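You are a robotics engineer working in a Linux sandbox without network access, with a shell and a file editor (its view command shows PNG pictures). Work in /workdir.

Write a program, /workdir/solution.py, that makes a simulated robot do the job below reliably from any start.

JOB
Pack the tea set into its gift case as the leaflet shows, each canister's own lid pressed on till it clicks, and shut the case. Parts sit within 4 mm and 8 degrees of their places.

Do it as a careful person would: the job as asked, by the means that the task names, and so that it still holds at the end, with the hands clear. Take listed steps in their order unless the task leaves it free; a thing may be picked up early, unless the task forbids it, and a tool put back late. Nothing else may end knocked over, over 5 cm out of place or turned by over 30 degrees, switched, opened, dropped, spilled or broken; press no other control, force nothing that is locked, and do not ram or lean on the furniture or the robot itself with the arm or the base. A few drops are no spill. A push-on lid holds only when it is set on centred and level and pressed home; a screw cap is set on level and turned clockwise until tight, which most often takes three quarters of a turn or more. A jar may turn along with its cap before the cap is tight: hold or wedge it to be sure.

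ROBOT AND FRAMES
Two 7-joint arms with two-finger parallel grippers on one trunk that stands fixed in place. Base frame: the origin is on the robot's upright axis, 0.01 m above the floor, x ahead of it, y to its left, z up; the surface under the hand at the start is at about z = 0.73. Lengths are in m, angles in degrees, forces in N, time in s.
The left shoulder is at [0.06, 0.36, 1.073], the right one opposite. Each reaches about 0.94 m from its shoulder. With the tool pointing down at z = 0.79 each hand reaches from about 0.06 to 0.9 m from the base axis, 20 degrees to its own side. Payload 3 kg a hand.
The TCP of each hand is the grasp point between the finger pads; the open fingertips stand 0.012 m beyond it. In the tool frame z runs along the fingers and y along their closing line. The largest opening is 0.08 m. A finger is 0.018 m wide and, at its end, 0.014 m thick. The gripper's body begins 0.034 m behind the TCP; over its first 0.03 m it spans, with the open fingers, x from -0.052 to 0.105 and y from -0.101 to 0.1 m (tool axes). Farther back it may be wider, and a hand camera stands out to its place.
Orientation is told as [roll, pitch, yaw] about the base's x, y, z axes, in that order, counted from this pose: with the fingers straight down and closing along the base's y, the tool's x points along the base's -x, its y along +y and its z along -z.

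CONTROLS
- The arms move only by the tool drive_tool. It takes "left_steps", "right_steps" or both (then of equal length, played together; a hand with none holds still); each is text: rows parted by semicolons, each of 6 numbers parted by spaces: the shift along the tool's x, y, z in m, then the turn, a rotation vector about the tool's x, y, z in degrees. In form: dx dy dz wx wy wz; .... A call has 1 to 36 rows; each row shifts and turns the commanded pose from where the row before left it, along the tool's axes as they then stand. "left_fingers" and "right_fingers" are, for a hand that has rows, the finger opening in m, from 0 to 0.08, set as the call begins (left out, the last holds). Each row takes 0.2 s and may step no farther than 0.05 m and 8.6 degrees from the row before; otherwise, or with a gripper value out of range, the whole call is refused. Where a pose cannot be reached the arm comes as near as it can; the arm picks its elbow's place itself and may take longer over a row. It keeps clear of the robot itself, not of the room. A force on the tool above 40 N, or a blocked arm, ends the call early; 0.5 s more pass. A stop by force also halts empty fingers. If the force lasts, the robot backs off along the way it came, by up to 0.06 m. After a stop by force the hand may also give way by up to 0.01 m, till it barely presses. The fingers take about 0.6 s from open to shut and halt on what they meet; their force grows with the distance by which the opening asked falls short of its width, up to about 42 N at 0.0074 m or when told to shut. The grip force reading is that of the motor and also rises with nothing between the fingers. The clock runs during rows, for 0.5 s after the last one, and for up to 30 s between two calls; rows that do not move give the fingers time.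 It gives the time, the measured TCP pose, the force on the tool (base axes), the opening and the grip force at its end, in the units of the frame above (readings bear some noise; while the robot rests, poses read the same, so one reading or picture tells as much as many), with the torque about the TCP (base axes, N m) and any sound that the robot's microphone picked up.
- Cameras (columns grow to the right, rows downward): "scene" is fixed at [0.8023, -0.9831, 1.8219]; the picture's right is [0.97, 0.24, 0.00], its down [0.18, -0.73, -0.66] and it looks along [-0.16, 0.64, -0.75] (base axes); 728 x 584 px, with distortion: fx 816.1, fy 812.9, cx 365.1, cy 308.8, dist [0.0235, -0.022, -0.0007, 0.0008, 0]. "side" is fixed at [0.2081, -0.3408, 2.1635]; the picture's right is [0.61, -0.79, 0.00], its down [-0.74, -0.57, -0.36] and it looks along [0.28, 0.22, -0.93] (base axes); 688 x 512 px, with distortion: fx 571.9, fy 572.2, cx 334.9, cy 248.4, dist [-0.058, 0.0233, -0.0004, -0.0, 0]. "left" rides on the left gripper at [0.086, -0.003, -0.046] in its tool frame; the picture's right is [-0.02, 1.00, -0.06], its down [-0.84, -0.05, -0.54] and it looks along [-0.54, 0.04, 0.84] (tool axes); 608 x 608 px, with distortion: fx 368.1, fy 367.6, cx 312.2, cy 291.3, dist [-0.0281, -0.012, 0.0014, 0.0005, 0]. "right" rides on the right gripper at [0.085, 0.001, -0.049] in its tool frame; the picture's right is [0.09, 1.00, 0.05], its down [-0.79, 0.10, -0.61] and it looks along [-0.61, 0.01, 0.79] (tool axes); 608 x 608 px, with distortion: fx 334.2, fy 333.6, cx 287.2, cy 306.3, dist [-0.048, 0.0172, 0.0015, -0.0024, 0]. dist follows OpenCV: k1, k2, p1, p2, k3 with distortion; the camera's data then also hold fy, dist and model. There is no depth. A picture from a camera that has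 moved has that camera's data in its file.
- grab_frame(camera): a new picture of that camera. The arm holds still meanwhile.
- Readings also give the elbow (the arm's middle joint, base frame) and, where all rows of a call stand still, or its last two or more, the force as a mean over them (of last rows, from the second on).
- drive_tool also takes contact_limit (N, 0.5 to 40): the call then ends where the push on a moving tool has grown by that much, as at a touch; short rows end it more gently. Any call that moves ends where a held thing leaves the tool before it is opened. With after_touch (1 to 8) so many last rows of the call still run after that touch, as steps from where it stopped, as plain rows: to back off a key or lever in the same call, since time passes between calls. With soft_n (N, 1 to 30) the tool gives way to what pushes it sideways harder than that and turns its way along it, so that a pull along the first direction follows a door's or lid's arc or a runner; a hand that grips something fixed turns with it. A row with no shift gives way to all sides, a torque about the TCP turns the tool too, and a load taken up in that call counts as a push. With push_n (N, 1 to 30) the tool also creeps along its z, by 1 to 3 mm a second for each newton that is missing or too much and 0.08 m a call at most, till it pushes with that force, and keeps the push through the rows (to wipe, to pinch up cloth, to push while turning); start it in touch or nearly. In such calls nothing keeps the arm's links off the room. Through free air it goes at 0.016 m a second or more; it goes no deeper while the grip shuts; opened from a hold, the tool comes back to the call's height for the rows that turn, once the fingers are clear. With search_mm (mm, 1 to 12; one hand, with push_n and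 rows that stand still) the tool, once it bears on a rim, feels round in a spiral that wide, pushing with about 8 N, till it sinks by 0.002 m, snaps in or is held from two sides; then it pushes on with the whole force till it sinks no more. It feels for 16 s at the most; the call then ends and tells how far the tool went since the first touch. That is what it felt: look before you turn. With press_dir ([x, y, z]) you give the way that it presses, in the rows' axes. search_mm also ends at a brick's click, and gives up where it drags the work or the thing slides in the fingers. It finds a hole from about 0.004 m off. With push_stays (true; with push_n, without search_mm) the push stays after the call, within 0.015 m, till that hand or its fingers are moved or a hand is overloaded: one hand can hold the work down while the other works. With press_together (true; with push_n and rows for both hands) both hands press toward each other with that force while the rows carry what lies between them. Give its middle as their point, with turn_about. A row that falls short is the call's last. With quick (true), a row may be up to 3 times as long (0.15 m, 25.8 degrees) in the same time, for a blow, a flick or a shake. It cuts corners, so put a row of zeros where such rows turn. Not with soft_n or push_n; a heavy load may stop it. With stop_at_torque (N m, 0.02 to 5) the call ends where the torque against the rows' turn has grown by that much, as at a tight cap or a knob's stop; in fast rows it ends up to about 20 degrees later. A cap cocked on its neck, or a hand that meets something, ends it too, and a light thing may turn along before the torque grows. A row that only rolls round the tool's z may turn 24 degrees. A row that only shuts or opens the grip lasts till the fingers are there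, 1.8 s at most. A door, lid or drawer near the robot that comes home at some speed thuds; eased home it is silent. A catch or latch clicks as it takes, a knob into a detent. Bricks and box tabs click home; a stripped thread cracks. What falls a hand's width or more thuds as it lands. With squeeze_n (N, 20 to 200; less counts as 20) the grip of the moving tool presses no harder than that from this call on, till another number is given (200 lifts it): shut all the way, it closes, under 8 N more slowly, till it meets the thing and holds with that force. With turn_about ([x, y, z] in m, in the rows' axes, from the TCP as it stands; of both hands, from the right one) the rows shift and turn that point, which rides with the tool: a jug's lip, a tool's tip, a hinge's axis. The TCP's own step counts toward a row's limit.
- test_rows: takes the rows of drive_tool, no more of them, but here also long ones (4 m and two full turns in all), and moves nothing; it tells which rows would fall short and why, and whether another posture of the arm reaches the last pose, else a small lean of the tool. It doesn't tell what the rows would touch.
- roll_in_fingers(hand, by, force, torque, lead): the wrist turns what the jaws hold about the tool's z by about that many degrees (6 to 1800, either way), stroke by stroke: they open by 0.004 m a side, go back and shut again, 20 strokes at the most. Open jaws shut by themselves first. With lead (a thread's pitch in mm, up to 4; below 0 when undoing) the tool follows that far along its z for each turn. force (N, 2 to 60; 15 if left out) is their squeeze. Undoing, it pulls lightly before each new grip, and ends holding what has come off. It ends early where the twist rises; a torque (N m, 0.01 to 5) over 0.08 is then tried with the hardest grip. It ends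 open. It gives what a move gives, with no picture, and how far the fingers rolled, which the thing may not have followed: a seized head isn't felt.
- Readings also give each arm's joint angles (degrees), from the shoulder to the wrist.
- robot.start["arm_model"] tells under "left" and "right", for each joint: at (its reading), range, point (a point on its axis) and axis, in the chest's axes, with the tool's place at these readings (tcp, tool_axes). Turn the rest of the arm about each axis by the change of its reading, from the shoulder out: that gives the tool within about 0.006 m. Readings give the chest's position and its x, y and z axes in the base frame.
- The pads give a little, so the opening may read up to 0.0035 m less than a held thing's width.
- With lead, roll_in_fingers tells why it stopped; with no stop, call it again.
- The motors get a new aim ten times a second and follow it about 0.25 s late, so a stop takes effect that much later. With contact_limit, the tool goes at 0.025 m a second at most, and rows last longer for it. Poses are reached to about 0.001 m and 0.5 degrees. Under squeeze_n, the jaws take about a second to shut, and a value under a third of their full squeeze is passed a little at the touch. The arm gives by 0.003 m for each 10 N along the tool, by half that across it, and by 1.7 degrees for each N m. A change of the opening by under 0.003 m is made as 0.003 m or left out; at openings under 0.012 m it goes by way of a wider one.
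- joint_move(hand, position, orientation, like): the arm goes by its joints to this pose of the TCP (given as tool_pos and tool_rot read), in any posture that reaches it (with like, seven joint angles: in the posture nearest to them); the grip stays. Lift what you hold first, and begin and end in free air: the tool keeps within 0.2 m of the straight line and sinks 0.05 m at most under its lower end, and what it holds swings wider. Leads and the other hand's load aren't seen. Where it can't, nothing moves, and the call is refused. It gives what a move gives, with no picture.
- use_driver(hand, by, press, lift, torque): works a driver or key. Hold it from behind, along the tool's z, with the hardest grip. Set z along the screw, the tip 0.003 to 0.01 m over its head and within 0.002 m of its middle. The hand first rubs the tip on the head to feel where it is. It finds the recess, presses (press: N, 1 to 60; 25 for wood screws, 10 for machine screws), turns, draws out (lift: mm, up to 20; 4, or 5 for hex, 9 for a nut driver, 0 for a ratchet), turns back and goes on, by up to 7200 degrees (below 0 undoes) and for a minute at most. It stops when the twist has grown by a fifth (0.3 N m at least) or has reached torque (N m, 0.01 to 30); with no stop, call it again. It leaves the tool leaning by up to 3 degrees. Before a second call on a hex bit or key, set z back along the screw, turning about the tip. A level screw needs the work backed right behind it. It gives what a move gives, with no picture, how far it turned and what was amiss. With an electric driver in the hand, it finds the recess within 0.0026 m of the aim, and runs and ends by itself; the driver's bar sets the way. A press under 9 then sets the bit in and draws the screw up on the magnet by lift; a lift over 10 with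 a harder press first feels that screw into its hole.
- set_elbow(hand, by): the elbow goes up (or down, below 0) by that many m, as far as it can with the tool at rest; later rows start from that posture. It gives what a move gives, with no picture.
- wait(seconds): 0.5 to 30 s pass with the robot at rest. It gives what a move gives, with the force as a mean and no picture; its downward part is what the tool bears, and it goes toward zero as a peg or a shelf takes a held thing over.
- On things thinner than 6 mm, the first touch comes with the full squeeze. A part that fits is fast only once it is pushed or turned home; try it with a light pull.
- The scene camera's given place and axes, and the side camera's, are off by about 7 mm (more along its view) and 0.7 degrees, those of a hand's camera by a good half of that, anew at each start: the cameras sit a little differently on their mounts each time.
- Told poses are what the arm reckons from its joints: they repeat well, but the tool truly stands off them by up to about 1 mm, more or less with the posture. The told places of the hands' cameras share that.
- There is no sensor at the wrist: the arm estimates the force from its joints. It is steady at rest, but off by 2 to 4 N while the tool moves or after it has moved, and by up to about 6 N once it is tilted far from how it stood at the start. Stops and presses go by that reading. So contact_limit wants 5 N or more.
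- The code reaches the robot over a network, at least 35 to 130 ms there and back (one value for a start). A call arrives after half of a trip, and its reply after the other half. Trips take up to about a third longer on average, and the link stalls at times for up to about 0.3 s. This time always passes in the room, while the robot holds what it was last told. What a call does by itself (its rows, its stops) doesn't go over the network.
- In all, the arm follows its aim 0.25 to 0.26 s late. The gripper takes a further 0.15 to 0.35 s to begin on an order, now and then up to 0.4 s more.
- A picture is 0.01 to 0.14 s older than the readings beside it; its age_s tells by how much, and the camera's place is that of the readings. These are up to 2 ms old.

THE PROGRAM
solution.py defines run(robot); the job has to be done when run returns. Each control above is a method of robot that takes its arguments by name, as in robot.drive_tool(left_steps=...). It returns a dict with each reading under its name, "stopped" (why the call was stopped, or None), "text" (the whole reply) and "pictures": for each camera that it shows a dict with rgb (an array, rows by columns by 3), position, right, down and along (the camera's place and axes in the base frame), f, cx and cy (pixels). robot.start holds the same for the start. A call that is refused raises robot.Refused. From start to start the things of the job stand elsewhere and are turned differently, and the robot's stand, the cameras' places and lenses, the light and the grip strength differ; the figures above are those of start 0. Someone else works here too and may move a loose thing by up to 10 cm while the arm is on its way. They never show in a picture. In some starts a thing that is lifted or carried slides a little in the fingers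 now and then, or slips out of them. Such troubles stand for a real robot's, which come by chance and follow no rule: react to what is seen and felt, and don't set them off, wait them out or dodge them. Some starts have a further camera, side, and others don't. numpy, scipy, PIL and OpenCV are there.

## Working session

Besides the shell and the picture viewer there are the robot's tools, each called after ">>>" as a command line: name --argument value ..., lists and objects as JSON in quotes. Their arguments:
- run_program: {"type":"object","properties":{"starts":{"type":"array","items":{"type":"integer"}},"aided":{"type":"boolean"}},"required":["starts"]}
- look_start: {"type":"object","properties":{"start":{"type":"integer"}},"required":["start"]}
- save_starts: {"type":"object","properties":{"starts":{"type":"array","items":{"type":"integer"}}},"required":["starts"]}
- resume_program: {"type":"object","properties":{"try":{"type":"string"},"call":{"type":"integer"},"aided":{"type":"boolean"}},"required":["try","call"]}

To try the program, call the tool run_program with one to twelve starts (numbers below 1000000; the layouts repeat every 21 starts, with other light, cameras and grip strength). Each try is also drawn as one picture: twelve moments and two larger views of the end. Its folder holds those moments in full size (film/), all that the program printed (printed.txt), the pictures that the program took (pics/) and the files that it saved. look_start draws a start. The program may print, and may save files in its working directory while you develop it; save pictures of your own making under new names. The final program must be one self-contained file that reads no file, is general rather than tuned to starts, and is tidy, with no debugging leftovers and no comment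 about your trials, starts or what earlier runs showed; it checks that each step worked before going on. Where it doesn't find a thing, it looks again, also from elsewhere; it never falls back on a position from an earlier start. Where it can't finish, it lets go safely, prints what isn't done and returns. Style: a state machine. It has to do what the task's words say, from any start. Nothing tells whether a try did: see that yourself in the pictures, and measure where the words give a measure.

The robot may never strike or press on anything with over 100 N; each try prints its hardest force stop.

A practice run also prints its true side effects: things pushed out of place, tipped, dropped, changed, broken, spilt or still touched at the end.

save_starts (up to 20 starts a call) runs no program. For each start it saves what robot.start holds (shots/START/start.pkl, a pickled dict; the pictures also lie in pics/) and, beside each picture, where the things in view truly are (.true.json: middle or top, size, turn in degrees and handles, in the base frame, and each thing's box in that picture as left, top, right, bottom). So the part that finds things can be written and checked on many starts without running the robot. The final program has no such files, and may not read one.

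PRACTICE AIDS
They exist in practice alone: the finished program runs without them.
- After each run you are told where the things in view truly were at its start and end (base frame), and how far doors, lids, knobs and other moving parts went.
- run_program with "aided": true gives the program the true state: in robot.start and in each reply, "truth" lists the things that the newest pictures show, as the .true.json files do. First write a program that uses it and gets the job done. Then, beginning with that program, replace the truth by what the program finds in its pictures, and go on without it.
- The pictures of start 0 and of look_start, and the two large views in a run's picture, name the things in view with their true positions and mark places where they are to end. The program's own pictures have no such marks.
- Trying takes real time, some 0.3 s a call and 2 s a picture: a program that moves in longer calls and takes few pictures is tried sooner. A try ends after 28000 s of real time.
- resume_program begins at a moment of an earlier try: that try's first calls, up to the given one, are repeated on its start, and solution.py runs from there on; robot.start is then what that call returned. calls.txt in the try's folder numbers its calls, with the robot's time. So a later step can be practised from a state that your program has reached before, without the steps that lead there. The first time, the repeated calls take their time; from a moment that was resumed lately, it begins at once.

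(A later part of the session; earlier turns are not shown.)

```bash
cd /workdir && cat build.py && cat src/90_packer*
```

```text
import sys,glob
parts=[open(f).read().strip('\n') for f in sorted(glob.glob('/workdir/src/*.py'))]
open('/workdir/core.py','w').write('\n\n\n'.join(parts)+'\n')
if sys.argv[1:]!=['core']:
    parts+=[open(f'/workdir/dev/{a}.py').read() for a in sys.argv[1:]]
    open('/workdir/solution.py','w').write('\n\n\n'.join(parts).rstrip('\n')+'\n')
# ---------------------------------------------------------------- the job

PATIENCE = 30


class Packer(Handler):
    """The state machine: each state does one step and returns the next state."""

    def __init__(self, robot):
        super().__init__(robot)
        self.seats = leaflet_seats()
        self.track = ()  # frames through which the case is to be drawn
        self.in_the_way = []  # parts to be set aside first
        self.wanted = []  # parts for which room is being made
        self.handled = None  # the part on the table that was last gone for or set down
        self.surveyed = self.case_known = self.in_doubt = self.lid_moved = self.is_shut = False
        self.setbacks, self.most_packed, self.last_trouble = 0, 0, "there is no way to get on"

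    def run(self):
        state = self.survey
        while state:
            try:
                state = state()
            except (Trouble, ValueError, self.link.robot.Refused) as trouble:
                self.setbacks, self.last_trouble = self.setbacks + 3, trouble
                state = None if state == self.finish else self.recover
            if state and self.setbacks > PATIENCE:
                state = self.finish
        if not self.is_shut:
            left = [" ".join(filter(None, (seat.colour, seat.kind))) for seat in self.seats if not seat.part]
            print(f"Not done: {self.last_trouble}. Not packed: {', '.join(left) or 'nothing'}. The case is not shut.")

    def loaded_hand(self):
        return next((hand for hand in self.hands if hand.load), None)

    def seat_for(self, part):
        """The first empty seat for a part of this kind and colour."""
        return next(seat for seat in self.seats
                    if not seat.part and (seat.kind, seat.colour) == (part.kind, part.colour))

    def uppermost(self):
        """The filled seats that have no filled seat above them."""
        filled = [seat for seat in self.seats if seat.part]
        return [seat for seat in filled if not any(other.below is seat for other in filled)]

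    def unpack(self, seat):
        """Count the seat's part as loose again, to be taken out of the case."""
        seat.part.packed = False
        self.in_the_way.append(seat.part)
        seat.part, seat.checked = None, False

    def colour_seats(self, views):
        """Read from the floors of the wells which colour goes where."""
        case = self.scene.case
        for kind, typical in FLOOR_TINTS.items():
            seats = [seat for seat in self.seats if seat.kind == kind]
            tints = [tint(lambda eye: case.at(seat.spot + 8 * circle(12)),
                          [view for view in views if unit(view.eye - case.at(seat.spot))[2] > 0.85], case.behind_lid)
                     for seat in seats]
            for seat, colour in zip(seats, name_colours(tints, list(typical) * (len(seats) // len(typical)), typical)):
                seat.colour = colour
        for seat in self.seats:
            if seat.below:
                seat.colour = seat.below.colour

    def colour_parts(self, views):
        """Share the colours that are left among the parts that have none yet."""
        for kind, typical in PART_TINTS.items():
            parts = [part for part in self.scene.parts if part.kind == kind]
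            names = Counter(seat.colour for seat in self.seats if seat.kind == kind)
            names -= Counter(part.colour for part in parts)
            parts = [part for part in parts if not part.colour]
            tints = [tint(part.colour_spots, views, self.scene.without(part).hides) for part in parts]
            for part, colour in zip(parts, name_colours(tints, list(names.elements()), typical)):
                part.colour = colour

    def make_room(self, parts):
        """Note what has to be cleared away, or else taken out of the case again, to get at one of these parts."""
        scene = self.scene
        for part in parts:
            others = [other for other in blockers(scene, part) if other not in self.in_the_way]
            if others:
                self.in_the_way += others
                self.wanted.append(part)
                return self.choose
        beside = [seat for seat in self.uppermost() if seat.kind != "lid"
                  and seat.part.distance(parts[0].middle) < 0.05 and plan_pick(scene, seat.part)]
        if not beside:
            raise Trouble(f"no hand can get at the {parts[0]}")
        self.unpack(min(beside, key=lambda seat: seat.part.distance(parts[0].middle)))
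        return self.choose

    def sits_right(self, seat, views):
        """Whether the views show the seat's part in its place; notes just where it sits."""
        case = self.scene.case
        seen = seat.ideal(case)
        if fit_freely(seen, views, self.scene.without(seat.part)) < 0.3 or not seat.holds(seen, case):
            return False
        seat.fill(seat.part, case, seen.crown)
        return True

    # The states.

    def survey(self):
        views = self.first_look()
        self.colour_seats(views)
        self.find_parts(views)
        self.colour_parts(views)
        self.surveyed = True
        return self.plan_room

    def plan_room(self):
        """Decide whether the case has to be moved, and what has to make way."""
        lidless = [seat.below for seat in self.seats if seat.kind == "lid" and not seat.part]
        spare = lidless[-1] if lidless and all(seat.part for seat in lidless) else None
        seats, scene = [copy.copy(seat) for seat in self.seats], self.scene
        if spare:  # a finger needs an empty well to draw the case by
            seats[self.seats.index(spare)].part, scene = None, scene.without(spare.part)
        self.track, in_the_way = lidless and plan_case_move(scene, seats) or ((), [])
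        self.in_the_way, self.wanted = [part for part in scene.parts if not part.packed and (
            part in in_the_way or scene.case.under(part.middle))], []
        if spare and len(self.track):
            self.unpack(spare)
        return self.choose

    def choose(self):
        if self.lid_moved:
            return self.check_lid
        if self.in_doubt:
            return self.look_again
        if self.in_the_way:
            return self.clear_away
        if len(self.track):
            return self.move_case
        if not self.case_known:
            return self.measure_case
        step = min((seat.step for seat in self.seats if not seat.part), default=len(LEAFLET))
        if not all(seat.checked for seat in self.seats if seat.step < step):
            return self.review
        return self.fetch if step < len(LEAFLET) else self.shut

    def clear_away(self):
        options = [(stance, part) for part in self.in_the_way for stance in [plan_pick(self.scene, part)] if stance]
        if not options:
            return self.make_room(self.in_the_way)
        stance, self.handled = min(options, key=lambda option: option[0].cost)
        self.pick(self.handled, stance)
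        self.in_the_way.remove(self.handled)
        return self.set_aside

    def move_case(self):
        stance = plan_drag(self.scene, self.seats, self.track)
        if not stance:
            raise Trouble("no hand can draw the case")
        goal, self.track, self.case_known = self.track[-1], (), False
        self.drag_case(stance, goal)
        return self.choose

    def measure_case(self):
        self.study_case([], 0.2)
        self.case_known = True
        return self.choose

    def fetch(self):
        """Take a part for the next seat: with a grip that can seat it, or else to a better place."""
        seat = next(seat for seat in self.seats if not seat.part)
        parts = [part for part in self.scene.parts if not part.packed and self.seat_for(part) is seat]
        options, self.wanted = [], []
        for part in parts:
            direct, any_way = plan_transfer(self.scene, part, seat.ideal(self.scene.case)), plan_pick(self.scene, part)
            if direct:
                options.append((direct.cost, part, direct, self.pack))
            if any_way:
                options.append((any_way.cost + 4, part, any_way, self.set_aside))
        if not options:
            return self.make_room(parts)
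        _, self.handled, stance, following = min(options, key=lambda option: option[0])
        self.pick(self.handled, stance)
        return following

    def set_aside(self):
        """Put the held part down where it is out of the way and easy to take to its seat."""
        hand, options = self.loaded_hand(), []
        later = (self.scene.with_case_at(self.track[-1]) if len(self.track) else self.scene).without(*self.in_the_way)
        seated = self.seat_for(hand.load).ideal(later.case)
        for spot in itertools.islice(spare_spots(self.scene, hand, self.track, self.wanted), 15):
            stance = plan_set_down(self.scene, hand, spot)
            if stance:
                part = hand.load.moved(stance.poses[0] @ hand.load.frame)
                standing = part.moved(pose(spot, turn("z", heading(part.frame[:, 0]))))
                onward = plan_pick(later, part) if part.tilt > 50 else plan_transfer(later, standing, seated)
                stance.cost += 0.1 * len(options) + 0.1 * part.tilt + (onward.cost if onward else 10 + 0.3 * part.tilt)
                options.append(stance)
                if cheapest(options).cost < 3.5 + 0.3 * len(options):
                    break
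        if not options:
            raise Trouble(f"there is no free place for the {hand.load}")
        self.setbacks += 1
        self.handled = self.set_down(cheapest(options))
        return self.choose

    def pack(self):
        hand = self.loaded_hand()
        seat = self.seat_for(hand.load)
        stance = plan_insertion(self.scene, hand, seat.ideal(self.scene.case))
        if not stance:
            return self.set_aside
        self.link.sounds = ""
        self.insert(stance, seat)
        if seat.kind == "lid" and not self.press_lid(stance, seat.part):
            self.handled = seat.part
            self.unpack(seat)
            raise Trouble(f"the {self.handled} did not click")
        packed = sum(seat.part is not None for seat in self.seats)
        if packed > self.most_packed:
            self.most_packed, self.setbacks = packed, 0
        return self.choose

    def review(self):
        """Look at the uppermost part in each well from several sides; what doesn't sit right counts as lost."""
        scene = self.scene
        views = self.look_closely(scene.case.at(CASE_SIGHT))
        if not self.locate_case(views):
            raise Trouble("the case is not where it was")
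        filled = [seat for seat in self.seats if seat.part]
        for seat in filled:
            seat.checked = seat not in self.uppermost() or seat.kind == "lid" or self.sits_right(seat, views)
        amiss = [seat for seat in filled if not seat.checked]
        for seat in amiss:
            scene.parts.remove(seat.part)
            seat.part = None
        if amiss:
            raise Trouble(f"a {amiss[0].kind} does not sit right")
        return self.choose

    def shut(self):
        case = self.scene.case
        over_tab = to_world(case.lid_frame(), TAB_GRIP * case.mm) + 0.02 * UP
        views = self.look_at(self.nearest_hand(over_tab), over_tab, (0.16, 0.22, 0.28), case.yaw + 90)
        if views:
            case.lid_angle = measure_lid(case, views, case.lid_angle + np.arange(-4, 4, 0.1))
        stance = plan_shutting(self.scene)
        if not stance:
            raise Trouble("no hand can get at the lid of the case")
        self.lid_moved = True
        self.lower_lid(stance)
        return self.check_lid

    def check_lid(self):
        """See how far open the lid of the case stands after it has been moved."""
        views = self.second_look()
        case = self.scene.case
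        case.lid_angle = measure_lid(case, views, np.arange(0, 135, 0.4))
        self.lid_moved, self.is_shut = False, case.lid_angle < 2.5
        self.setbacks, self.last_trouble = self.setbacks + 3, "the lid of the case stays open"
        return self.finish if self.is_shut else self.shut

    def recover(self):
        """Get clear, put down what is held, and then look at everything again."""
        self.back_out()
        if not self.surveyed:
            return self.survey
        self.in_doubt = True
        return self.set_aside if self.loaded_hand() else self.choose

    def look_again(self):
        scene, views = self.scene, self.second_look()
        scene.parts = [part for part in scene.parts if part.packed or (
            part is not self.handled and still_shows(part, views, scene.without(part).hides))]
        self.search(views)
        self.colour_parts(views)
        for seat, part in itertools.product(self.seats, scene.parts):
            if not seat.part and seat.kind != "lid" and seat.holds(part, scene.case):
                seat.fill(part, scene.case, part.crown)
                seat.checked = True
        self.in_doubt = False
        return self.plan_room

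    def finish(self):
        """Let go of what is held, where it touches down, and bring both hands to rest."""
        self.back_out()
        hand = self.loaded_hand()
        if hand:
            height = hand.load.moved(hand.tool @ hand.load.frame).lowest - self.scene.case.table
            start, hand.load = hand.aim, None
            hand.follow([shifted(start, -height * UP)], step=0.005, contact_limit=TOUCH)
            hand.follow([], fingers=hand.load_width + RELEASE_PLAY, rest=2)
            hand.follow([start])
        for hand in self.hands:
            self.rest(hand)


def run(robot):
    Packer(robot).run()
```

```bash
cd /workdir && cat src/70_plan*
```

```text
# ---------------------------------------------------------------- planning grips

# For each kind: the height above its foot that the fingertips come down to, and its width there.
GRIPS = {"teapot": (20, 66), "clay lid": (14, 13), "beaker": (33, 53), "strainer": (19, 56),
         "cup": (26, 48), "canister": (29, 44), "lid": (3, 44)}
# The heights at which a part is gripped when it has fallen over.
WAISTS = {"teapot": [22], "clay lid": [8], "beaker": [36, 18], "strainer": [22.5, 19],
          "cup": [28, 17], "canister": [36, 20], "lid": [8, 2]}
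FALLEN = 30
YAWS = np.arange(0, 360, 10)
PITCHES = np.array([0, 12, -12, 24, -24, 34, 43, 50, 57])
PAD_HALF, PAD_MIDDLE = 9 * MM, 3 * MM


class Stance:
    """How a hand comes at a piece of work: its poses from the work outward, and its posture at the last."""

    def __init__(self, hand, poses, joints, cost, opening):
        self.hand, self.poses, self.joints, self.cost, self.opening = hand, list(poses), joints, cost, opening


def cheapest(stances):
    return min((stance for stance in stances if np.isfinite(stance.cost)), key=lambda s: s.cost, default=None)


def pads_at(point, yaw, pitch):
    """The tool pose that has the middle of the pads at the point."""
    tool = tool_pose(point, yaw, pitch)
    return shifted(tool, -PAD_MIDDLE * tool[:3, 2])


def tip_height(tools):
    """The height of the lowest edge of the fingertips."""
    return (tools[..., 2, 3] + (PAD_MIDDLE + PAD_HALF) * tools[..., 2, 2] - PAD_HALF * np.abs(tools[..., 2, 0])
            - 0.04 * np.abs(tools[..., 2, 1]))


def width(part, endwise=False):
    """The part's width where it is gripped."""
    if endwise:
        return part.shape.height * part.mm
    if part.tilt > FALLEN:
        return 2 * part.shape.radius_at(np.mean(WAISTS[part.kind])) * part.mm
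    return GRIPS[part.kind][1] * part.mm


def grip_poses(part, pitches, yaws=YAWS):
    """Tool poses that grip a standing part, by pitch and then by yaw."""
    leans = np.radians(np.abs(pitches))
    heights = GRIPS[part.kind][0] * part.mm + PAD_HALF * (np.cos(leans) + np.sin(leans))
    grips = np.array([pads_at(UP * height, 0, pitch) for height, pitch in zip(heights, pitches)])
    return (turned_about_axis(part.frame, yaws) @ grips[:, None]).reshape(-1, 4, 4)


def turned_about_axis(frame, yaws=YAWS):
    return np.array([frame @ pose(axes=axes) for axes in turn("z", yaws[:, None])])


def trace(arm, ways):
    """Postures along each of many ways of poses, and which of the ways the arm can follow."""
    postures = np.zeros(ways.shape[:2] + (7,))
    able = (length(ways[..., :3, 3] - 0.2 * ways[..., :3, 2] - arm.shoulder) < 0.82).all(axis=1)
    for k in range(ways.shape[1]):
        if able.any():
            postures[able, k], able[able.copy()] = (arm.solve(ways[able, k], postures[able, k - 1]) if k
                                                    else arm.natural(ways[able, 0]))
    return postures, able


def effort(arm, postures, tools, gaps):
    """A cost for working in these postures; infinite where the hand has no room."""
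    slack = arm.slack(postures.reshape(-1, 7)).reshape(postures.shape[:2]).min(axis=1)
    lean = np.degrees(np.arccos(np.clip(-tools[:, 2, 2], -1, 1)))
    shun = sum(3 * np.exp(-2 * (((tools - tool) * (1, 1, 1, 10)) ** 2).sum(axis=(1, 2))) for tool in arm.shunned)
    return np.where(gaps > 0.001, 0.025 * lean + 2 * np.exp(-gaps / 0.005) + np.exp(-slack / 8) + shun
                    + length(tools[:, :3, 3] - arm.shoulder) + 0.05 * np.abs(postures[:, 0, [2, 4, 6]]).sum(axis=1),
                    np.inf)


def stances(scene, hand, poses, opening, targets=(), from_above=False):
    """A stance for each tool pose at which the fingers, so far open, are to take or leave a part."""
    rise, back = (0.07, 0.015) if from_above or scene.case.under(poses[0, :3, 3]) else (0.015, 0.065)
    ways = np.stack([shifted(poses, UP * up - away * poses[:, :3, 2]) for up, away in (
        (0, 0), (rise / 2, 0), (rise, 0), (rise, back / 2), (rise, back))], axis=1)
    opening = min(0.08, opening)
    postures, able = trace(hand.arm, ways)
    gaps = np.where(able, 1.0, 0.0)
    for k in (0, 4, 2, 1 if rise > back else 3):
        left = gaps > 0.001
        if left.any():
            gaps[left] = np.minimum(gaps[left], scene.clearance(hand, postures[left, k], opening, targets))
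    costs = effort(hand.arm, postures, poses, np.maximum(gaps, 0))
    return [Stance(hand, way[::2], joints[-1], cost, opening) for way, joints, cost in zip(ways, postures, costs)]


PICK_PLAY, RELEASE_PLAY = 0.014, 0.006


def plan_pick(scene, part):
    """The best way to take the part from where it is; None if there is none."""
    for manner in [righting_grips, makeshift_grips] if part.tilt > FALLEN else [plain_grips, long_reaches]:
        best = cheapest(stance for hand in scene.hands for stance in manner(scene.without(part), hand, part))
        if best:
            return best
    return None


def plain_grips(scene, hand, part, pitches=PITCHES, play=PICK_PLAY):
    return stances(scene, hand, grip_poses(part, pitches), width(part) + play, [part])


def upright_pitch(axis):
    """The pitch of the tool at which a held part with this axis in the tool's frame is upright."""
    return np.degrees(np.arctan2(axis[0], -axis[2]))


def righting_grips(scene, hand, part):
    """Stances for a fallen part; they cost less the nearer to upright the hand can turn it afterwards."""
    axis = part.frame[:3, 2]
    yaws, rolls = (YAWS, [0]) if part.tilt > 170 else (heading(axis) + np.array([0, 180]), [0, 0.25, -0.25, 0.5, -0.5])
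    poses = []
    for waist, yaw, pitch, roll in itertools.product(WAISTS[part.kind], yaws, [-27, *PITCHES], rolls):
        tool = pose(part.at(UP * waist), spin(roll * axis)) @ pads_at(4 * MM * UP, yaw, pitch)
        lift = max(0.0, min(part.lowest, scene.ground(part.middle)) + 1.5 * MM - tip_height(tool))
        if lift < 3 * MM:
            poses.append(shifted(tool, lift * UP))
    for stance in stances(scene, hand, np.array(poses), width(part) + PICK_PLAY, [part]) if poses else ():
        pitch = upright_pitch(axis @ stance.poses[0][:3, :3])
        stance.cost += 0.1 * max(0, pitch - 60, -34 - pitch)
        yield stance


def makeshift_grips(scene, hand, part):
    """Stances that take a lying part askew or by its two ends, to bring it to where it can be righted."""
    axis = part.frame[:3, 2]
    if abs(axis[2]) > 0.6 or part.kind == "clay lid":
        return
    slope = pose(part.middle, spin(unit(np.cross(axis, UP)) * np.arcsin(axis[2])))
    for endwise, skew in itertools.product((False, True), (0, 15, -15, 30, -30)):
        over_axis = (0.85 * part.shape.top[1][-1] if endwise else 4) * part.mm * UP
        poses = [slope @ pads_at(over_axis, heading(axis) + 90 * endwise + flip + skew, pitch)
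                 for flip in (0, 180) for pitch in range(-60, 91, 10)]
        poses = np.array([tool for tool in poses if tip_height(tool) > part.lowest + 1.5 * MM])
        for stance in stances(scene, hand, poses, width(part, endwise) + PICK_PLAY + abs(skew) * MM / 2, [part]):
            stance.cost += 20 + 0.03 * abs(skew)
            yield stance


def long_reaches(scene, hand, part):
    """Stances for a part far out: the hand lies flat and stands to one side, so that a finger draws it in."""
    outward = (part.foot - hand.arm.shoulder) @ part.frame[:3, :3]
    if 0.78 < length(outward[:2]) < 0.96:
        poses = grip_poses(part, np.array([50, 57, 63, 69]), heading(-outward) + np.arange(-50, 51, 2.5))
        poses = shifted(poses, UP * min(6, 0.2 * (part.shape.height - GRIPS[part.kind][0])) * MM)
        for aside in np.array([-1, -0.7, 0, 0.7, 1]) * min(0.02, 0.037 - width(part) / 2):
            for from_above in (False, True):
                for stance in stances(scene, hand, poses @ pose((0, aside, 0)), 0.08, [part], from_above):
                    stance.cost += 1 + 50 * abs(aside)
                    yield stance


def blockers(scene, part):
    """The loose parts that have to go before a hand can get at this one; none if that wouldn't help."""
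    near = [other for other in scene.parts if not other.packed and 0 < length(other.foot - part.foot) < 0.25]
    if not plan_pick(scene.without(*near), part):
        return []
    for other in sorted(near, key=lambda other: -length(other.foot - part.foot)):
        fewer = [each for each in near if each is not other]
        if plan_pick(scene.without(*fewer), part):
            near = fewer
    return near


def plan_transfer(scene, part, seated):
    """The best way to take the part such that the same grip can seat it; None if there is none."""
    found = []
    for hand in scene.hands if part.tilt < 1 else ():
        picks = np.reshape(plain_grips(scene.without(part), hand, part, PITCHES[:5]), (-1, len(YAWS)))
        rows = [k for k, row in enumerate(picks) if cheapest(row)]
        if rows:
            puts = plain_grips(scene.without(part), hand, seated, PITCHES[rows], RELEASE_PLAY)
            costs = np.reshape([put.cost for put in puts], (len(rows), -1))
            if part.kind != "teapot":
                costs[:] = costs.min(axis=1, keepdims=True)
            for pick, cost in zip(picks[rows].ravel(), costs.ravel()):
                pick.cost += cost
                found.append(pick)
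    return cheapest(found)


def plan_insertion(scene, hand, seated):
    """The best way to bring the part that the hand holds to its seat; None if there is none."""
    frames = seated.frame[None] if seated.kind == "teapot" else turned_about_axis(seated.frame)
    return cheapest(stances(scene, hand, frames @ np.linalg.inv(hand.load.frame), hand.load_width + RELEASE_PLAY))


def plan_set_down(scene, hand, spot):
    """The best way to put the held part on the table, as near to upright as can be; None if there is none."""
    wanted = upright_pitch(hand.load.frame[:3, 2])
    pitches = dict.fromkeys(np.clip(wanted, 34 - limit, limit) for limit in (70, 66, 63, 60, 57, 53, 46))
    righting = [tool_pose((0, 0, 0), 0, pitch) for pitch in pitches]
    for tool in righting if abs(hand.load.frame[1, 2]) < 0.2 else [pose(axes=hand.taken_at[:3, :3])]:
        part = hand.load.moved(tool @ hand.load.frame)
        tool = shifted(tool, -np.append(part.middle[:2], min(part.lowest, tip_height(tool) - 1.5 * MM)))
        best = cheapest(stances(scene, hand, turned_about_axis(pose(spot)) @ tool, hand.load_width + PICK_PLAY))
        if best:
            return best
    return None


def spare_spots(scene, hand, track, shunned):
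    """Roomy places on the table for what the hand holds, off the case's track, the best first."""
    spots = flat_grid(*WORK_AREA, 0.015, scene.case.table).reshape(-1, 3)
    reach = length((spots - hand.arm.shoulder)[:, :2])
    spots = spots[(scene.room.inset(spots) > 0.07) & (reach > 0.33) & (reach < 0.76) & (spots[:, 0] > 0.28)]
    cases = [scene.case.moved(frame) for frame in (scene.case.frame, *track)]
    on_its_side = abs(upright_pitch(hand.load.frame[:3, 2]) - 20) > 60
    span = (hand.load.shape.span + 15 * on_its_side) * hand.load.mm
    to_case = np.min([np.minimum(case.base_distance(spots), case.distance(spots + 0.05 * UP)) for case in cases], axis=0)
    to_lid = np.min([case.distance(spots + z * UP) for case in (cases[0], cases[-1]) for z in (0.1, 0.2, 0.28)], axis=0)
    to_room, to_any = scene.room.distance(spots), scene.distance(spots + 0.01 * UP)
    shoulders = np.array([length((spots - each.arm.shoulder)[:, :2]) for each in scene.hands])
    costs = (8 * np.maximum(0, 0.16 - to_lid) + 4 * np.maximum(0, 0.15 - to_room)
             + 12 * np.maximum(0, span + 0.06 - to_any) + 0.5 * length(spots - hand.tool[:3, 3])
             + np.clip(shoulders.max(axis=0) - 0.72, 0, 0.1) * 2)
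    costs[(to_case < span + 0.035) | (to_any < span + 0.022) | (shoulders.min(axis=0) < 0.3)] = np.inf
    for part in shunned:
        costs += 10 * np.maximum(0, 0.2 - length(spots - part.foot))
    while np.isfinite(costs.min(initial=np.inf)):
        spot = spots[costs.argmin()]
        costs[length(spots - spot) < 0.05] = np.inf
        yield spot


# ---------------------------------------------------------------- planning for the case

# The leaflet's steps; in each, the kinds of part, their wells, and the height of their foot above the floor there.
LEAFLET = [[("beaker", [1], 0), ("teapot", [0], 0)], [("strainer", [1], 36), ("clay lid", [0], 41)],
           [("cup", [2, 3, 4, 5, 6, 7], 0)], [("canister", [8, 9, 10], 0)], [("lid", [8, 9, 10], 47.5)]]
# Where the case can be pinched, between two wells or a well and the outside: x, y, the hand's yaw, the wells.
PINCHES = [(*WELLS[[a, b], :2].mean(axis=0), heading(WELLS[a] - WELLS[b]) + 90, {a, b})
           for a, b in [(2, 3), (3, 4), (5, 6), (6, 7), (2, 5), (3, 6), (4, 7), (8, 9), (9, 10)]]
PINCHES += [(140, WELLS[well, 1], 90, {well}) for well in (8, 9, 10)]
TAB_GRIP = np.array([0, -244.5, 19.5])
PINCH_OPENING, TAB_OPENING = 0.04, 0.072


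class Seat:
    """A place in the case, and the part that has been put there."""

    def __init__(self, step, kind, well, height, below):
        self.step, self.kind, self.well, self.below = step, kind, well, below
        self.spot = np.array([*WELLS[well, :2], height - WELL_DEPTH])
        self.colour = None
        self.part = None
        self.checked = False

    def ideal(self, case):
        """The part as it is to sit: in the middle of its well, or of the part below it."""
        part = Part(self.kind, case.frame @ pose(self.spot * case.mm), case.mm)
        part.colour = self.colour
        if self.below and self.below.part:
            part.frame[:2, 3] = self.below.part.middle[:2]
        return part

    def holds(self, part, case):
        """Whether the part belongs here and is in place, well within the 4 mm and 8 degrees allowed."""
        ideal = self.ideal(case)
        turned = gap(part.frame, ideal.frame)[1] if self.kind == "teapot" else part.tilt
        off = part.crown - ideal.crown
        return (str(part) == str(ideal) and length(off[:2]) < 0.003 and -0.006 < off[2] < 0.003
                and turned < (15 if self.kind == "cup" else 6.5))  # a cup mirrors the foam: only its rim shows well

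    def fill(self, part, case, crown):
        self.part, self.checked = part, False
        part.frame, part.packed = self.ideal(case).frame, True
        part.frame[:2, 3] = crown[:2]


def leaflet_seats():
    """The seats in the order in which they are filled."""
    seats = []
    for step, items in enumerate(LEAFLET):
        for kind, wells, height in items:
            seats += [Seat(step, kind, well, height, next((seat for seat in seats if seat.well == well), None))
                      for well in wells]
    return seats


def can_fill(scene, seats, seat):
    """Whether a hand can fill the seat from above when all seats before it are filled."""
    packed = scene.but(parts=[other.ideal(scene.case) for other in seats[:seats.index(seat)]])
    part = seat.ideal(scene.case)
    return any(stance.cost < 2.6 for hand in sorted(scene.hands, key=lambda h: length(h.arm.shoulder - part.foot))
               for stance in plain_grips(packed, hand, part, PITCHES[:1], RELEASE_PLAY))


def plan_shutting(scene):
    """The best way to lower the lid by its tab.

    Its poses: clear of the shut lid, along the lid's arc from shut to open, and clear of the open lid.
    """
    case = scene.case
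    angles = np.linspace(0.5, case.lid_angle, 13)
    tabs = [to_world(case.lid_frame(angle), TAB_GRIP * case.mm) for angle in angles]
    ways = np.array([[pads_at(tab, case.yaw + 90 * flip, -flip * lean)
                      for tab, lean in zip(tabs, np.linspace(last, first, len(tabs)))]
                     for flip in (1, -1) for last in (15, 30) for first in (0, 20, 40, -25)])
    ends = ways[:, [0, -1]]
    clear = shifted(ends, -0.04 * ends[..., :3, 2])
    ways = np.concatenate([clear[:, :1], ways, clear[:, 1:]], axis=1)
    found = []
    for hand in scene.hands:
        postures, able = trace(hand.arm, ways)
        if able.any():
            gaps = []
            for k, angle in enumerate(np.pad(angles, 1, "edge")):
                lowered = case.moved(case.frame)
                lowered.lid_angle = angle
                gaps.append(scene.but(case=lowered).clearance(hand, postures[able, k], None))
            costs = effort(hand.arm, postures[able], ways[able, 0], np.maximum(0, np.min(gaps, axis=0)))
            costs += 0.025 * np.degrees(np.arccos(np.clip(-ways[able, -1, 2, 2], -1, 1)))
            found += [Stance(hand, *each, TAB_OPENING) for each in zip(ways[able], postures[able, -1], costs)]
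    return cheapest(found)


def plan_drag(scene, seats, frames):
    """The best way to draw the case through these frames, with a finger in an empty well.

    Its poses: clear above the end, from the end back to the start, and clear above the start.
    """
    case, filled = scene.case, {seat.well for seat in seats if seat.part}
    grips = np.array([pads_at((x * case.mm, y * case.mm, (0.06 * pitch - 5) * MM), yaw + flip, pitch)
                      for x, y, yaw, wells in PINCHES if not filled & wells
                      for flip in (0, 180) for pitch in (0, 20, 35)])
    ways = frames[None, ::-1] @ grips[:, None]
    ways = np.concatenate([shifted(ways[:, :1], 0.06 * UP), ways, shifted(ways[:, -1:], 0.06 * UP)], axis=1)
    found = []
    for hand in scene.hands:
        postures, able = trace(hand.arm, ways)
        gaps = np.where(able, 1.0, 0.0)
        for k, frame in enumerate([frames[-1], *frames[::-1], frames[0]]):
            left = gaps > 0.001
            if left.any():
                there = scene.with_case_at(frame)
                gaps[left] = np.minimum(gaps[left], there.clearance(hand, postures[left, k], PINCH_OPENING, []))
        costs = effort(hand.arm, postures, ways[:, 0], np.maximum(gaps, 0)) + 5 * length(grips[:, :2, 3])
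        found += [Stance(hand, *each, PINCH_OPENING) for each in zip(ways, postures[:, -1], costs)]
    return cheapest(found)


def case_tracks(scene):
    """Ways along which the case can slide without meeting the room, as frames, with a cost for each."""
    case, room = scene.case, scene.room
    moves = np.array(list(itertools.product(np.arange(-0.36, 0.13, 0.04), np.arange(-0.28, 0.29, 0.04),
                                            range(-165, 181, 15), (0.0, 0.5))))
    moves = moves[(moves[:, 3] == 0) | (moves[:, 2] != 0)]
    share, wait = np.linspace(0, 1, 13), moves[:, 3:]
    frames = np.tile(case.frame, (len(moves), len(share), 1, 1))
    frames[..., :2, 3] += np.minimum(1, share / (1 - wait))[..., None] * moves[:, None, :2]
    yaws = case.yaw + np.maximum(0, (share - wait) / (1 - wait)) * moves[:, 2:3]
    frames[..., :3, :3] = turn("z", yaws.reshape(-1, 1)).reshape(frames[..., :3, :3].shape)
    base = corners(*CASE_BOX)[1::2] * case.mm
    lid = to_local(case.frame, to_world(case.lid_frame(), corners(*LID_BOX)[1::2] * case.mm))
    outline = np.unique(np.vstack([np.linspace(a, b, 5) for face in (base, lid)
                                   for a, b in face[[(0, 1), (1, 3), (3, 2), (2, 0)], :]]).round(5), axis=0)
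    points = carried(frames.reshape(-1, 4, 4), outline)
    gaps = np.minimum(room.distance(points), room.inset(points)).min(axis=1).reshape(len(moves), -1)
    free = (gaps > np.minimum(0.015, gaps[:, :1] - 0.003)).all(axis=1) & (gaps[:, -1] > 0.02)
    return frames[free], (4 * length(moves[:, :2]) + np.abs(moves[:, 2]) / 60 + 0.4 * moves[:, 3])[free]


def swept_parts(case, tracks, parts):
    """For each track, which of the parts the case would run into."""
    feet = np.reshape([part.foot for part in parts], (-1, 3))
    local = (feet - tracks[..., None, :3, 3]) @ tracks[..., :3, :3] / case.mm
    gaps = box_distance(local[..., :2], CASE_BOX[0, :2], CASE_BOX[1, :2] + (0, 62))
    needed = np.minimum([part.shape.span + 10 for part in parts], gaps[:, :1] - 1)
    return (gaps < needed).any(axis=1)


def plan_case_move(scene, seats):
    """Where the case has to go so that all that is left can be reached.

    Returns its track and the parts to be cleared away first, or None if no move helps.
    """
    loose = [part for part in scene.parts if not part.packed]
    bare = scene.without(*loose)
    stuck = [part for part in loose if not plan_pick(bare, part)]
    away = bare.with_case_at(shifted(scene.case.frame, (5, 0, 0)))
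    freeable = {part: stance.cost for part in stuck for stance in [plan_pick(away, part)] if stance}

    def within_reach(part):
        return lambda trial: any(stance and stance.cost < freeable[part] + 0.7 for stance in [plan_pick(trial, part)])

    needs = [within_reach(part) for part in freeable] + [plan_shutting]
    needs += [lambda trial, seat=seat: can_fill(trial, seats, seat) for seat in seats if not seat.part]

    def serves(trial):
        for need in needs:
            if not need(trial):
                needs.insert(0, needs.pop(needs.index(need)))
                return False
        return True

    if serves(bare):
        return None
    tracks, costs = case_tracks(scene)
    swept = swept_parts(scene.case, tracks, loose)
    wells = carried(tracks[:, -1], WELLS * (1, 1, 0) * scene.case.mm)
    reach = np.min([length((wells - hand.arm.shoulder)[..., :2]) for hand in scene.hands], axis=0).max(axis=1)
    hopeful = (reach < 0.78) & ~swept[:, [part in stuck for part in loose]].any(axis=1)
    costs = costs + 0.6 * swept.sum(axis=1)
    trials = ((k, bare.with_case_at(tracks[k, -1])) for k in sorted(np.flatnonzero(hopeful), key=costs.item))
    for k, trial in itertools.islice((each for each in trials if serves(each[1])), 60):
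        if plan_drag(scene.without(*set(loose) - set(stuck)), seats, tracks[k]):
            return tracks[k], [part for part, hit in zip(loose, swept[k])
                               if hit or not (part in stuck or plan_pick(trial, part))]
    return None
```

```bash
cd /workdir && cat src/85_handler* && cat src/80_worker*
```

```text
# ---------------------------------------------------------------- handling

GRIP_FORCE = 30
TOUCH = 7


class Handler(Surveyor):
    """The single actions on the parts and on the case; each raises Trouble if it did not work."""

    def __init__(self, robot):
        super().__init__(robot)
        self.stance = None  # of the action under way
        self.at_work = False  # whether its hand is on the stance's way in or out

    def begin(self, stance):
        """Bring the hand to the outer pose of the stance, in the posture that was planned."""
        self.stance, hand = stance, stance.hand
        self.travel(hand, stance.poses[-1], stance.joints)
        planned, reached = hand.arm.spheres(hand.arm.forward(np.array([stance.joints, hand.joints]))[1])[0]
        if length(planned - reached).max() > 0.03:
            raise Trouble(f"the {hand.name} arm did not take the posture that was planned")
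        self.at_work = True
        return hand

    def end(self):
        self.stance, self.at_work = None, False

    def back_out(self):
        """Break off the action under way, and shun its stance from now on."""
        stance, at_work = self.stance, self.at_work
        self.end()
        if stance:
            hand = stance.hand
            hand.arm.shunned.append(stance.poses[0])
            if at_work:
                if not hand.load:
                    hand.follow([], fingers=stance.opening, rest=2)
                way = [shifted(hand.aim, UP * np.clip((stance.poses[-1] - hand.aim)[2, 3], 0, 0.02)), stance.poses[-1]]
                hand.follow(way, step=0.015)

    def approach(self, hand, poses, opening):
        stopped = hand.follow(poses, step=0.005, fingers=opening, contact_limit=TOUCH + 2)
        if gap(hand.tool, poses[-1])[0] > 0.003:
            raise Trouble(f"the {hand.name} hand did not get to its grip: {stopped or 'out of reach'}")

    def sight(self, part, view, held=()):
        """The resting part as a close view shows it."""
        trials = [part.moved(part.frame), part.moved(part.frame)]
        hidden = self.scene.but(parts=[*self.scene.without(part).parts, *held]).hides
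        slide_to_outline(trials[1], [view], hidden, 0.012, 0.001)
        swivel = 3 * (part.kind == "teapot" or 10 < part.tilt < 170)
        agreeing = [fit_outline(trial, [view], hidden, [0.002, 0.002, 0.0004, 0, 0, swivel]) for trial in trials]
        likely = agreeing - 12 * length([trial.foot - part.foot for trial in trials])
        if likely.max() < 0.36:
            raise Trouble(f"the {part} is not where it was")
        return trials[likely.argmax()]

    def sight_case(self, view, held=()):
        before = self.scene.case.frame
        if not self.locate_case([view], held) or case_shift(before, self.scene.case.frame) > 0.012:
            raise Trouble("the case is not where it was")

    def sight_load(self, hand, view):
        """See how far the part has slid down in the fingers; returns it as it stands in the room."""
        part = hand.load.moved(view.tool @ hand.load.frame)
        drops = np.arange(-2, 14)[:, None] * -MM * UP
        seen = part.moved(shifted(part.frame, drops[outline_scores(part, [view], nothing_hides, drops, 2).argmax()]))
        if fit_outline(seen, [view], nothing_hides, [0.001, 0.001, 0.002, 2, 2, 0], reaches=(6, 3, 2)) < 0.25:
            raise Trouble(f"the {part} has shifted in the fingers")
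        slide = (seen.middle - part.middle)[2]
        if slide < -0.002:
            part.frame = shifted(part.frame, slide * UP)
            hand.load.frame = np.linalg.inv(view.tool) @ part.frame
        return part

    def pick(self, part, stance):
        hand, planned = self.begin(stance), part.middle
        self.scene.settle(part)
        part.frame = self.sight(part, hand.look()).frame
        poses = shifted(stance.poses, part.middle - planned)
        above = 2 * part.middle[2] - part.lowest + 0.009 - tip_height(poses[1])
        share = np.clip(above / (poses[2] - poses[1])[2, 3], 0, 1)
        self.approach(hand, [poses[2], poses[1] + share * (poses[2] - poses[1])], stance.opening)
        if length(self.sight(part, hand.look()).middle - part.middle) > 0.003:
            raise Trouble(f"the {part} has moved")
        self.approach(hand, poses[1::-1], stance.opening)
        hand.follow([], fingers=0, rest=1, squeeze_n=GRIP_FORCE)
        self.scene.parts.remove(part)
        hand.load, hand.taken_at = part.moved(np.linalg.inv(hand.tool) @ part.frame), hand.tool
        hand.load_width = width(part, endwise=abs(hand.load.frame[1, 2]) > 0.7)
        hand.load.frame[1, 3] -= hand.load.middle[1]
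        hand.feel_load()
        stopped = hand.follow(poses[1:], step=0.015)
        if stopped:
            raise Trouble(f"the {part} could not be lifted: {stopped}")
        self.end()

    def lower(self, hand, target, beyond):
        """Lower the load to the target, or till it touches; returns how far above the target it has stopped."""
        hand.follow([shifted(target, 0.027 * UP), shifted(target, -beyond * UP)], step=0.0025, contact_limit=TOUCH)
        return (hand.tool - target)[2, 3]

    def let_go(self, hand, stance):
        """Open the fingers and draw back; returns the part as it was left."""
        part, hand.load = hand.load.moved(hand.tool @ hand.load.frame), None
        self.scene.parts.append(part)
        hand.follow([], fingers=stance.opening, rest=2)
        hand.follow(shifted(stance.poses[1:], np.maximum((hand.aim - stance.poses[0])[:3, 3], (-1, -1, 0))), step=0.02)
        self.end()
        return part

    def set_down(self, stance):
        """Put the load on the table; returns the part as it has come to rest."""
        hand, scene = self.begin(stance), self.scene
        planned = stance.poses[0] @ hand.load.frame
        upright = planned[2, 2] > 0.998
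        hand.follow([shifted(stance.poses[0], 0.027 * UP)], step=0.015)
        self.lower(hand, stance.poses[0], 0.0015 if upright else 0)
        part = self.let_go(hand, stance)
        part.frame = planned
        if upright:
            part.frame = self.sight(part, hand.look()).frame
            return part
        views = self.look_closely(part.middle)
        scene.parts.remove(part)
        found = self.identify(views, part.middle)
        if not found or found.kind != part.kind:
            raise Trouble(f"the {part} has rolled away")
        found.colour = part.colour
        return found

    def line_up(self, hand, seat):
        """Look at the held part and at its seat; returns the tool pose in which it is seated."""
        view = hand.look()
        part = self.sight_load(hand, view)
        if seat.below:
            seat.below.checked = False
            seat.below.part.frame = self.sight(seat.below.part, view, [part]).frame
        else:
            self.sight_case(view, [part])
        goal = seat.ideal(self.scene.case).frame
        if part.kind != "teapot":
            goal[:3, :3] = turn("z", heading(part.frame[:, 0]))
        return goal @ np.linalg.inv(hand.load.frame)

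    def insert(self, stance, seat):
        hand = self.begin(stance)
        target = self.line_up(hand, seat)
        hand.follow([shifted(target, 0.07 * UP), shifted(target, 0.032 * UP)], step=0.015)
        target = self.line_up(hand, seat)
        if self.lower(hand, target, 0.003) > 0.0055:
            hand.follow([], rest=3, push_n=10, search_mm=4, press_dir=(-UP @ hand.tool[:3, :3]).tolist())
        if (hand.tool - target)[2, 3] > 0.0065:
            raise Trouble(f"the {hand.load} did not go into its seat")
        part = self.let_go(hand, stance)
        seat.fill(part, self.scene.case, seat.ideal(self.scene.case).crown)

    def press_lid(self, stance, lid):
        """Press the lid home with the shut fingertips; returns whether it has clicked and stayed on."""
        hand, axes = stance.hand, stance.poses[0][:3, :3]
        edge = -PAD_HALF * np.sign(axes[2, 0]) * (abs(axes[2, 0]) > 0.05)
        touching = pose(lid.at(UP * lid.shape.height) - axes @ (edge, 0, PAD_MIDDLE + PAD_HALF), axes)
        clear, above = hand.aim, shifted(touching, 0.018 * UP)
        hand.follow([shifted(touching, 0.05 * UP), above], step=0.015, fingers=0)
        for force in (26, 30):
            hand.follow([shifted(touching, -0.002 * UP)], step=0.003, contact_limit=TOUCH)
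            hand.follow([], rest=force // 3, push_n=force, press_dir=(-UP @ axes).tolist())
            hand.follow([above], step=0.01)
            if self.clicked():
                break
        hand.follow([clear], fingers=stance.opening)
        return self.clicked()

    def clicked(self):
        """Whether a lid has been heard to snap on, and not to come off after that."""
        sounds = self.link.sounds
        return max(sounds.rfind("snap"), sounds.rfind("click")) > sounds.rfind("pop")

    def haul(self, stance, poses, squeeze):
        """Take hold at the second pose, lead the way to the last but one and let go; returns the motion made."""
        hand = stance.hand
        hand.follow([], fingers=stance.opening, rest=1)
        self.approach(hand, poses[:2], stance.opening)
        hand.follow([], fingers=0, rest=1, squeeze_n=squeeze)
        if not 0.004 < stance.opening - hand.opening < 0.032:
            raise Trouble("the fingers got no hold of the case")
        self.at_work, gripped = False, hand.tool
        if not hand.follow(poses[2:-2], step=0.011):
            hand.follow(poses[-2:-1], step=0.0012)
        motion = hand.tool @ np.linalg.inv(gripped)
        hand.follow([], fingers=stance.opening, rest=2)
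        hand.follow([shifted(hand.aim, (poses[-1] - poses[-2])[:3, 3])], step=0.015)
        return motion

    def drag_case(self, stance, goal):
        hand, scene = self.begin(stance), self.scene
        planned = scene.case.frame
        self.sight_case(hand.look())
        poses = scene.case.frame @ np.linalg.inv(planned) @ np.array(stance.poses[::-1])
        scene.move_case(self.haul(stance, poses, 200) @ scene.case.frame)
        if gap(scene.case.frame, goal)[0] > 0.02:
            raise Trouble("the case did not slide all the way")
        self.end()

    def lower_lid(self, stance):
        self.begin(stance)
        self.haul(stance, stance.poses[::-1], 20)
        stance.hand.follow([shifted(stance.hand.aim, 0.025 * UP)])
        self.end()
# ---------------------------------------------------------------- looking round

# Poses of the left hand for a view over the whole table: x, y, z, yaw, pitch.  The right hand mirrors them.
SURVEY = [(0.40, 0.30, 1.16, 0, 20), (0.50, 0.36, 1.16, 85, 0), (0.68, 0.32, 1.15, 15, 0),
          (0.80, 0.29, 1.14, -120, 12), (0.66, 0.05, 1.15, -20, 0), (0.42, 0.05, 1.16, 0, 20)]
TEA_SET = ["teapot", "beaker", "clay lid", "strainer"] + ["cup"] * 6 + ["canister"] * 3 + ["lid"] * 3
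CASE_SIGHT = (0, -20, 0)


def lacking(parts):
    """The kinds of the set's parts that are not among these."""
    return list((Counter(TEA_SET) - Counter(part.kind for part in parts)).elements())


class Surveyor:
    """Moves the hands about and keeps the scene up to date."""

    def __init__(self, robot):
        self.link = Link(robot)
        self.hands = [Hand(self.link, name) for name in ("left", "right")]
        self.scene = None

    def travel(self, hand, target, joints):
        """Bring the hand to a pose in free air, with the other one resting."""
        for other in self.hands:
            if other is not hand and target is not hand.rest_pose:
                self.rest(other)
        route = find_route(self.scene, hand, hand.joints, joints) if self.scene else [joints]
        if route is None:
            legs = [find_route(self.scene, hand, *ends)
                    for ends in ((hand.joints, hand.rest_joints), (hand.rest_joints, joints))]
            if None in legs:
                raise Trouble(f"no free way for the {hand.name} arm")
            route = legs[0] + legs[1]
        for tool, posture in zip([*hand.arm.forward(np.array(route))[0][:-1], target], route):
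            stopped = hand.swing(tool, posture)
            if stopped:
                raise Trouble(f"the {hand.name} arm was stopped: {stopped}")

    def rest(self, hand):
        distance, angle = gap(hand.tool, hand.rest_pose)
        if distance > 0.01 or angle > 5:
            self.travel(hand, hand.rest_pose, hand.rest_joints)

    def look_at(self, hand, target, distances, yaw, pitch=0):
        """A list with one view of the target, or an empty one if the hand can't get a sight of it."""
        stand = viewpoint(self.scene, hand, target, distances, yaw, pitch)
        if stand is None:
            return []
        self.travel(hand, *stand)
        return [hand.look()]

    def look_round(self, hand, target, distance, facing):
        """Views of the target from both sides, from the front and from above."""
        views = []
        for yaw, farther, pitch in ((-90, 0, 0), (0, -0.04, 15), (90, 0, 0), (180, 0.1, 30)):
            views += self.look_at(hand, target, distance + farther + np.array([0, 0.06, 0.12, 0.2]), facing + yaw, pitch)
        return views

    def look_closely(self, target):
        """Views of a place from several sides, by the hand that is nearer or else by both."""
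        case, views = self.scene.case, []
        for hand in sorted(self.hands, key=lambda hand: length(hand.arm.shoulder - target)):
            if len(views) < 3:
                facing = case.yaw + 90 if case.under(target) else heading(target - hand.arm.shoulder)
                views += self.look_round(hand, target, 0.2, facing)
        return views

    def nearest_hand(self, point):
        return min(self.hands, key=lambda hand: length(hand.arm.shoulder - point))

    def overview(self, swivel=0):
        views = []
        for hand in self.hands:
            poses = np.array([tool_pose((x, hand.side * y, z), hand.side * (yaw + swivel), pitch)
                              for x, y, z, yaw, pitch in SURVEY])
            postures, reached = hand.arm.natural(poses)
            for tool, joints in zip(poses[reached], postures[reached]):
                if not self.scene or self.scene.clearance(hand, joints[None], 0.08)[0] > 0.01:
                    self.travel(hand, tool, joints)
                    views.append(hand.look())
        return views

    def first_look(self):
        """Find the case, calibrate both cameras on it and map the table; returns the views taken."""
        for hand in self.hands:
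            hand.follow([shifted(hand.tool, UP * max(0.0, 1.15 - hand.tool[2, 3]))], step=0.04, fingers=0.08)
        for hand in sorted(self.hands, key=lambda hand: -hand.side * hand.tool[1, 3]):
            self.rest(hand)
        views = []
        for swivel in (0, -30, 30):
            views += self.overview(swivel)
            case = find_case(views, TABLE_GUESS - CASE_BOX[0, 2] * MM)
            if case and calibrate(case, views) > 0.4:
                break
        else:
            raise Trouble("the open case is nowhere to be seen")
        case.lid_angle = measure_lid(case, views, np.arange(85, 135, 0.5))
        learn_table_colour(case, views)
        self.scene = Scene(self.hands, case, Room(views, case, []))
        return self.study_case(views, 0.3)

    def locate_case(self, views, held=()):
        """Fit the case to the views, where it was or else anywhere; returns whether they show it."""
        scene = self.scene

        def fit_from(guess):
            trial = scene.with_case_at(guess.frame)
            return refit_case(trial.case, views, trial.but(parts=[*trial.parts, *held]).parts_hide)

        frame = fit_from(scene.case)
        if frame is None:
            guess = find_case(views, scene.case.state[2], scene.case.state[4:])
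            frame = guess and fit_from(guess)
        if frame is not None:
            scene.move_case(frame)
        return frame is not None

    def second_look(self):
        """Look over the table anew and see if the case has moved; returns the views taken."""
        scene, before, views = self.scene, self.scene.case.frame, []
        for swivel in (0, -30, 30):
            views += self.overview(swivel)
            if self.locate_case(views):
                level = shifted(scene.case.frame, UP * (before - scene.case.frame)[2, 3])
                scene.move_case(level if case_shift(before, level) > 0.004 else before)
                return views
        raise Trouble("the open case is nowhere to be seen")

    def study_case(self, views, distance):
        """Add views of the case from all sides, and fit the case and the cameras' mounts to them all."""
        scene = self.scene
        for hand in sorted(self.hands, key=lambda hand: -gap(hand.tool, hand.rest_pose)[0]):
            views = views + self.look_round(hand, scene.case.at(CASE_SIGHT), distance, scene.case.yaw + 90)
        if not self.locate_case(views):
            raise Trouble("the wells of the case don't show as they should")
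        case = copy.copy(scene.case)
        if sum(part.packed for part in scene.parts) < 8:
            calibrate(case, views, scene.parts_hide)
        scene.move_case(case.frame)
        scene.case = case
        for part in scene.parts:
            part.mm = case.mm
        return views

    def find_parts(self, views):
        """Find the parts and map the room, looking again from elsewhere while some are missing."""
        scene, case, visited = self.scene, self.scene.case, []
        for _ in range(5):
            scene.parts = find_standing(TEA_SET, views, case)
            scene.room = Room(views, case, scene.parts)
            spots = [spot for spot in scene.room.doubts if all(length(spot - other) > 0.06 for other in visited)]
            if not lacking(scene.parts):
                return
            for spot in spots[:2]:
                visited.append(spot)
                hand = self.nearest_hand(spot)
                for aside in (-70, 70):
                    views += self.look_at(hand, spot, (0.25, 0.35, 0.45), heading(spot - hand.arm.shoulder) + aside)
        self.search(views)
        scene.room = Room(views, case, scene.parts)

    def search(self, views):
        """Look closely wherever a missing part might stand or lie, till none is missing."""
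        scene, visited = self.scene, []
        while lacking(scene.parts):
            case, odd = scene.case, odd_spots(views, scene)
            standing = [part.middle for part in find_standing(lacking(scene.parts), views, case, scene.parts)]
            spots = [*odd[:1], *standing, case.at(CASE_SIGHT), *odd[1:3], *Room(views, case, scene.parts).doubts[:5], *odd[3:]]
            spots = [spot for spot in spots if all(length(spot - other) > 0.03 for other in visited)]
            if not spots or len(visited) > 14:
                raise Trouble(f"a {lacking(scene.parts)[0]} is nowhere to be seen")
            close = self.look_closely(spots[0])
            views += close
            if not self.identify(close, spots[0]):
                visited.append(spots[0])

    def identify(self, views, place):
        """Add to the scene the missing part that the views show at a place on the table or in the case, and return it."""
        scene, kinds = self.scene, list(dict.fromkeys(lacking(self.scene.parts)))
        if len(views) < 2:
            return None
        in_case = scene.case.under(place) and self.locate_case(views)
        known, spots, feet = Background(views, scene), [np.append(place[:2], scene.case.table + 0.02)], []
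        if in_case:
            spots, feet = known.gaps()[:3], scene.case.well_floors()
        evidence = {part: known.evidence(part)
                    for kind in kinds for part in find_fallen(kind, views, scene, spots, feet)}
        if not in_case:
            resting = [at_rest(part, views, scene) for part in sorted(evidence, key=evidence.get)[-4:]]
            resting += find_standing(kinds, views, scene.case, scene.parts, place[:2] + [[-0.07], [0.07]])
            evidence |= {part: 1.5 * known.evidence(part) + 10 for part in resting if not scene.crowds(part, 0.003)}
        part = max(evidence, key=evidence.get, default=None)
        if not part or evidence[part] < 40:
            return None
        scene.settle(part)
        scene.parts.append(part)
        return part
```

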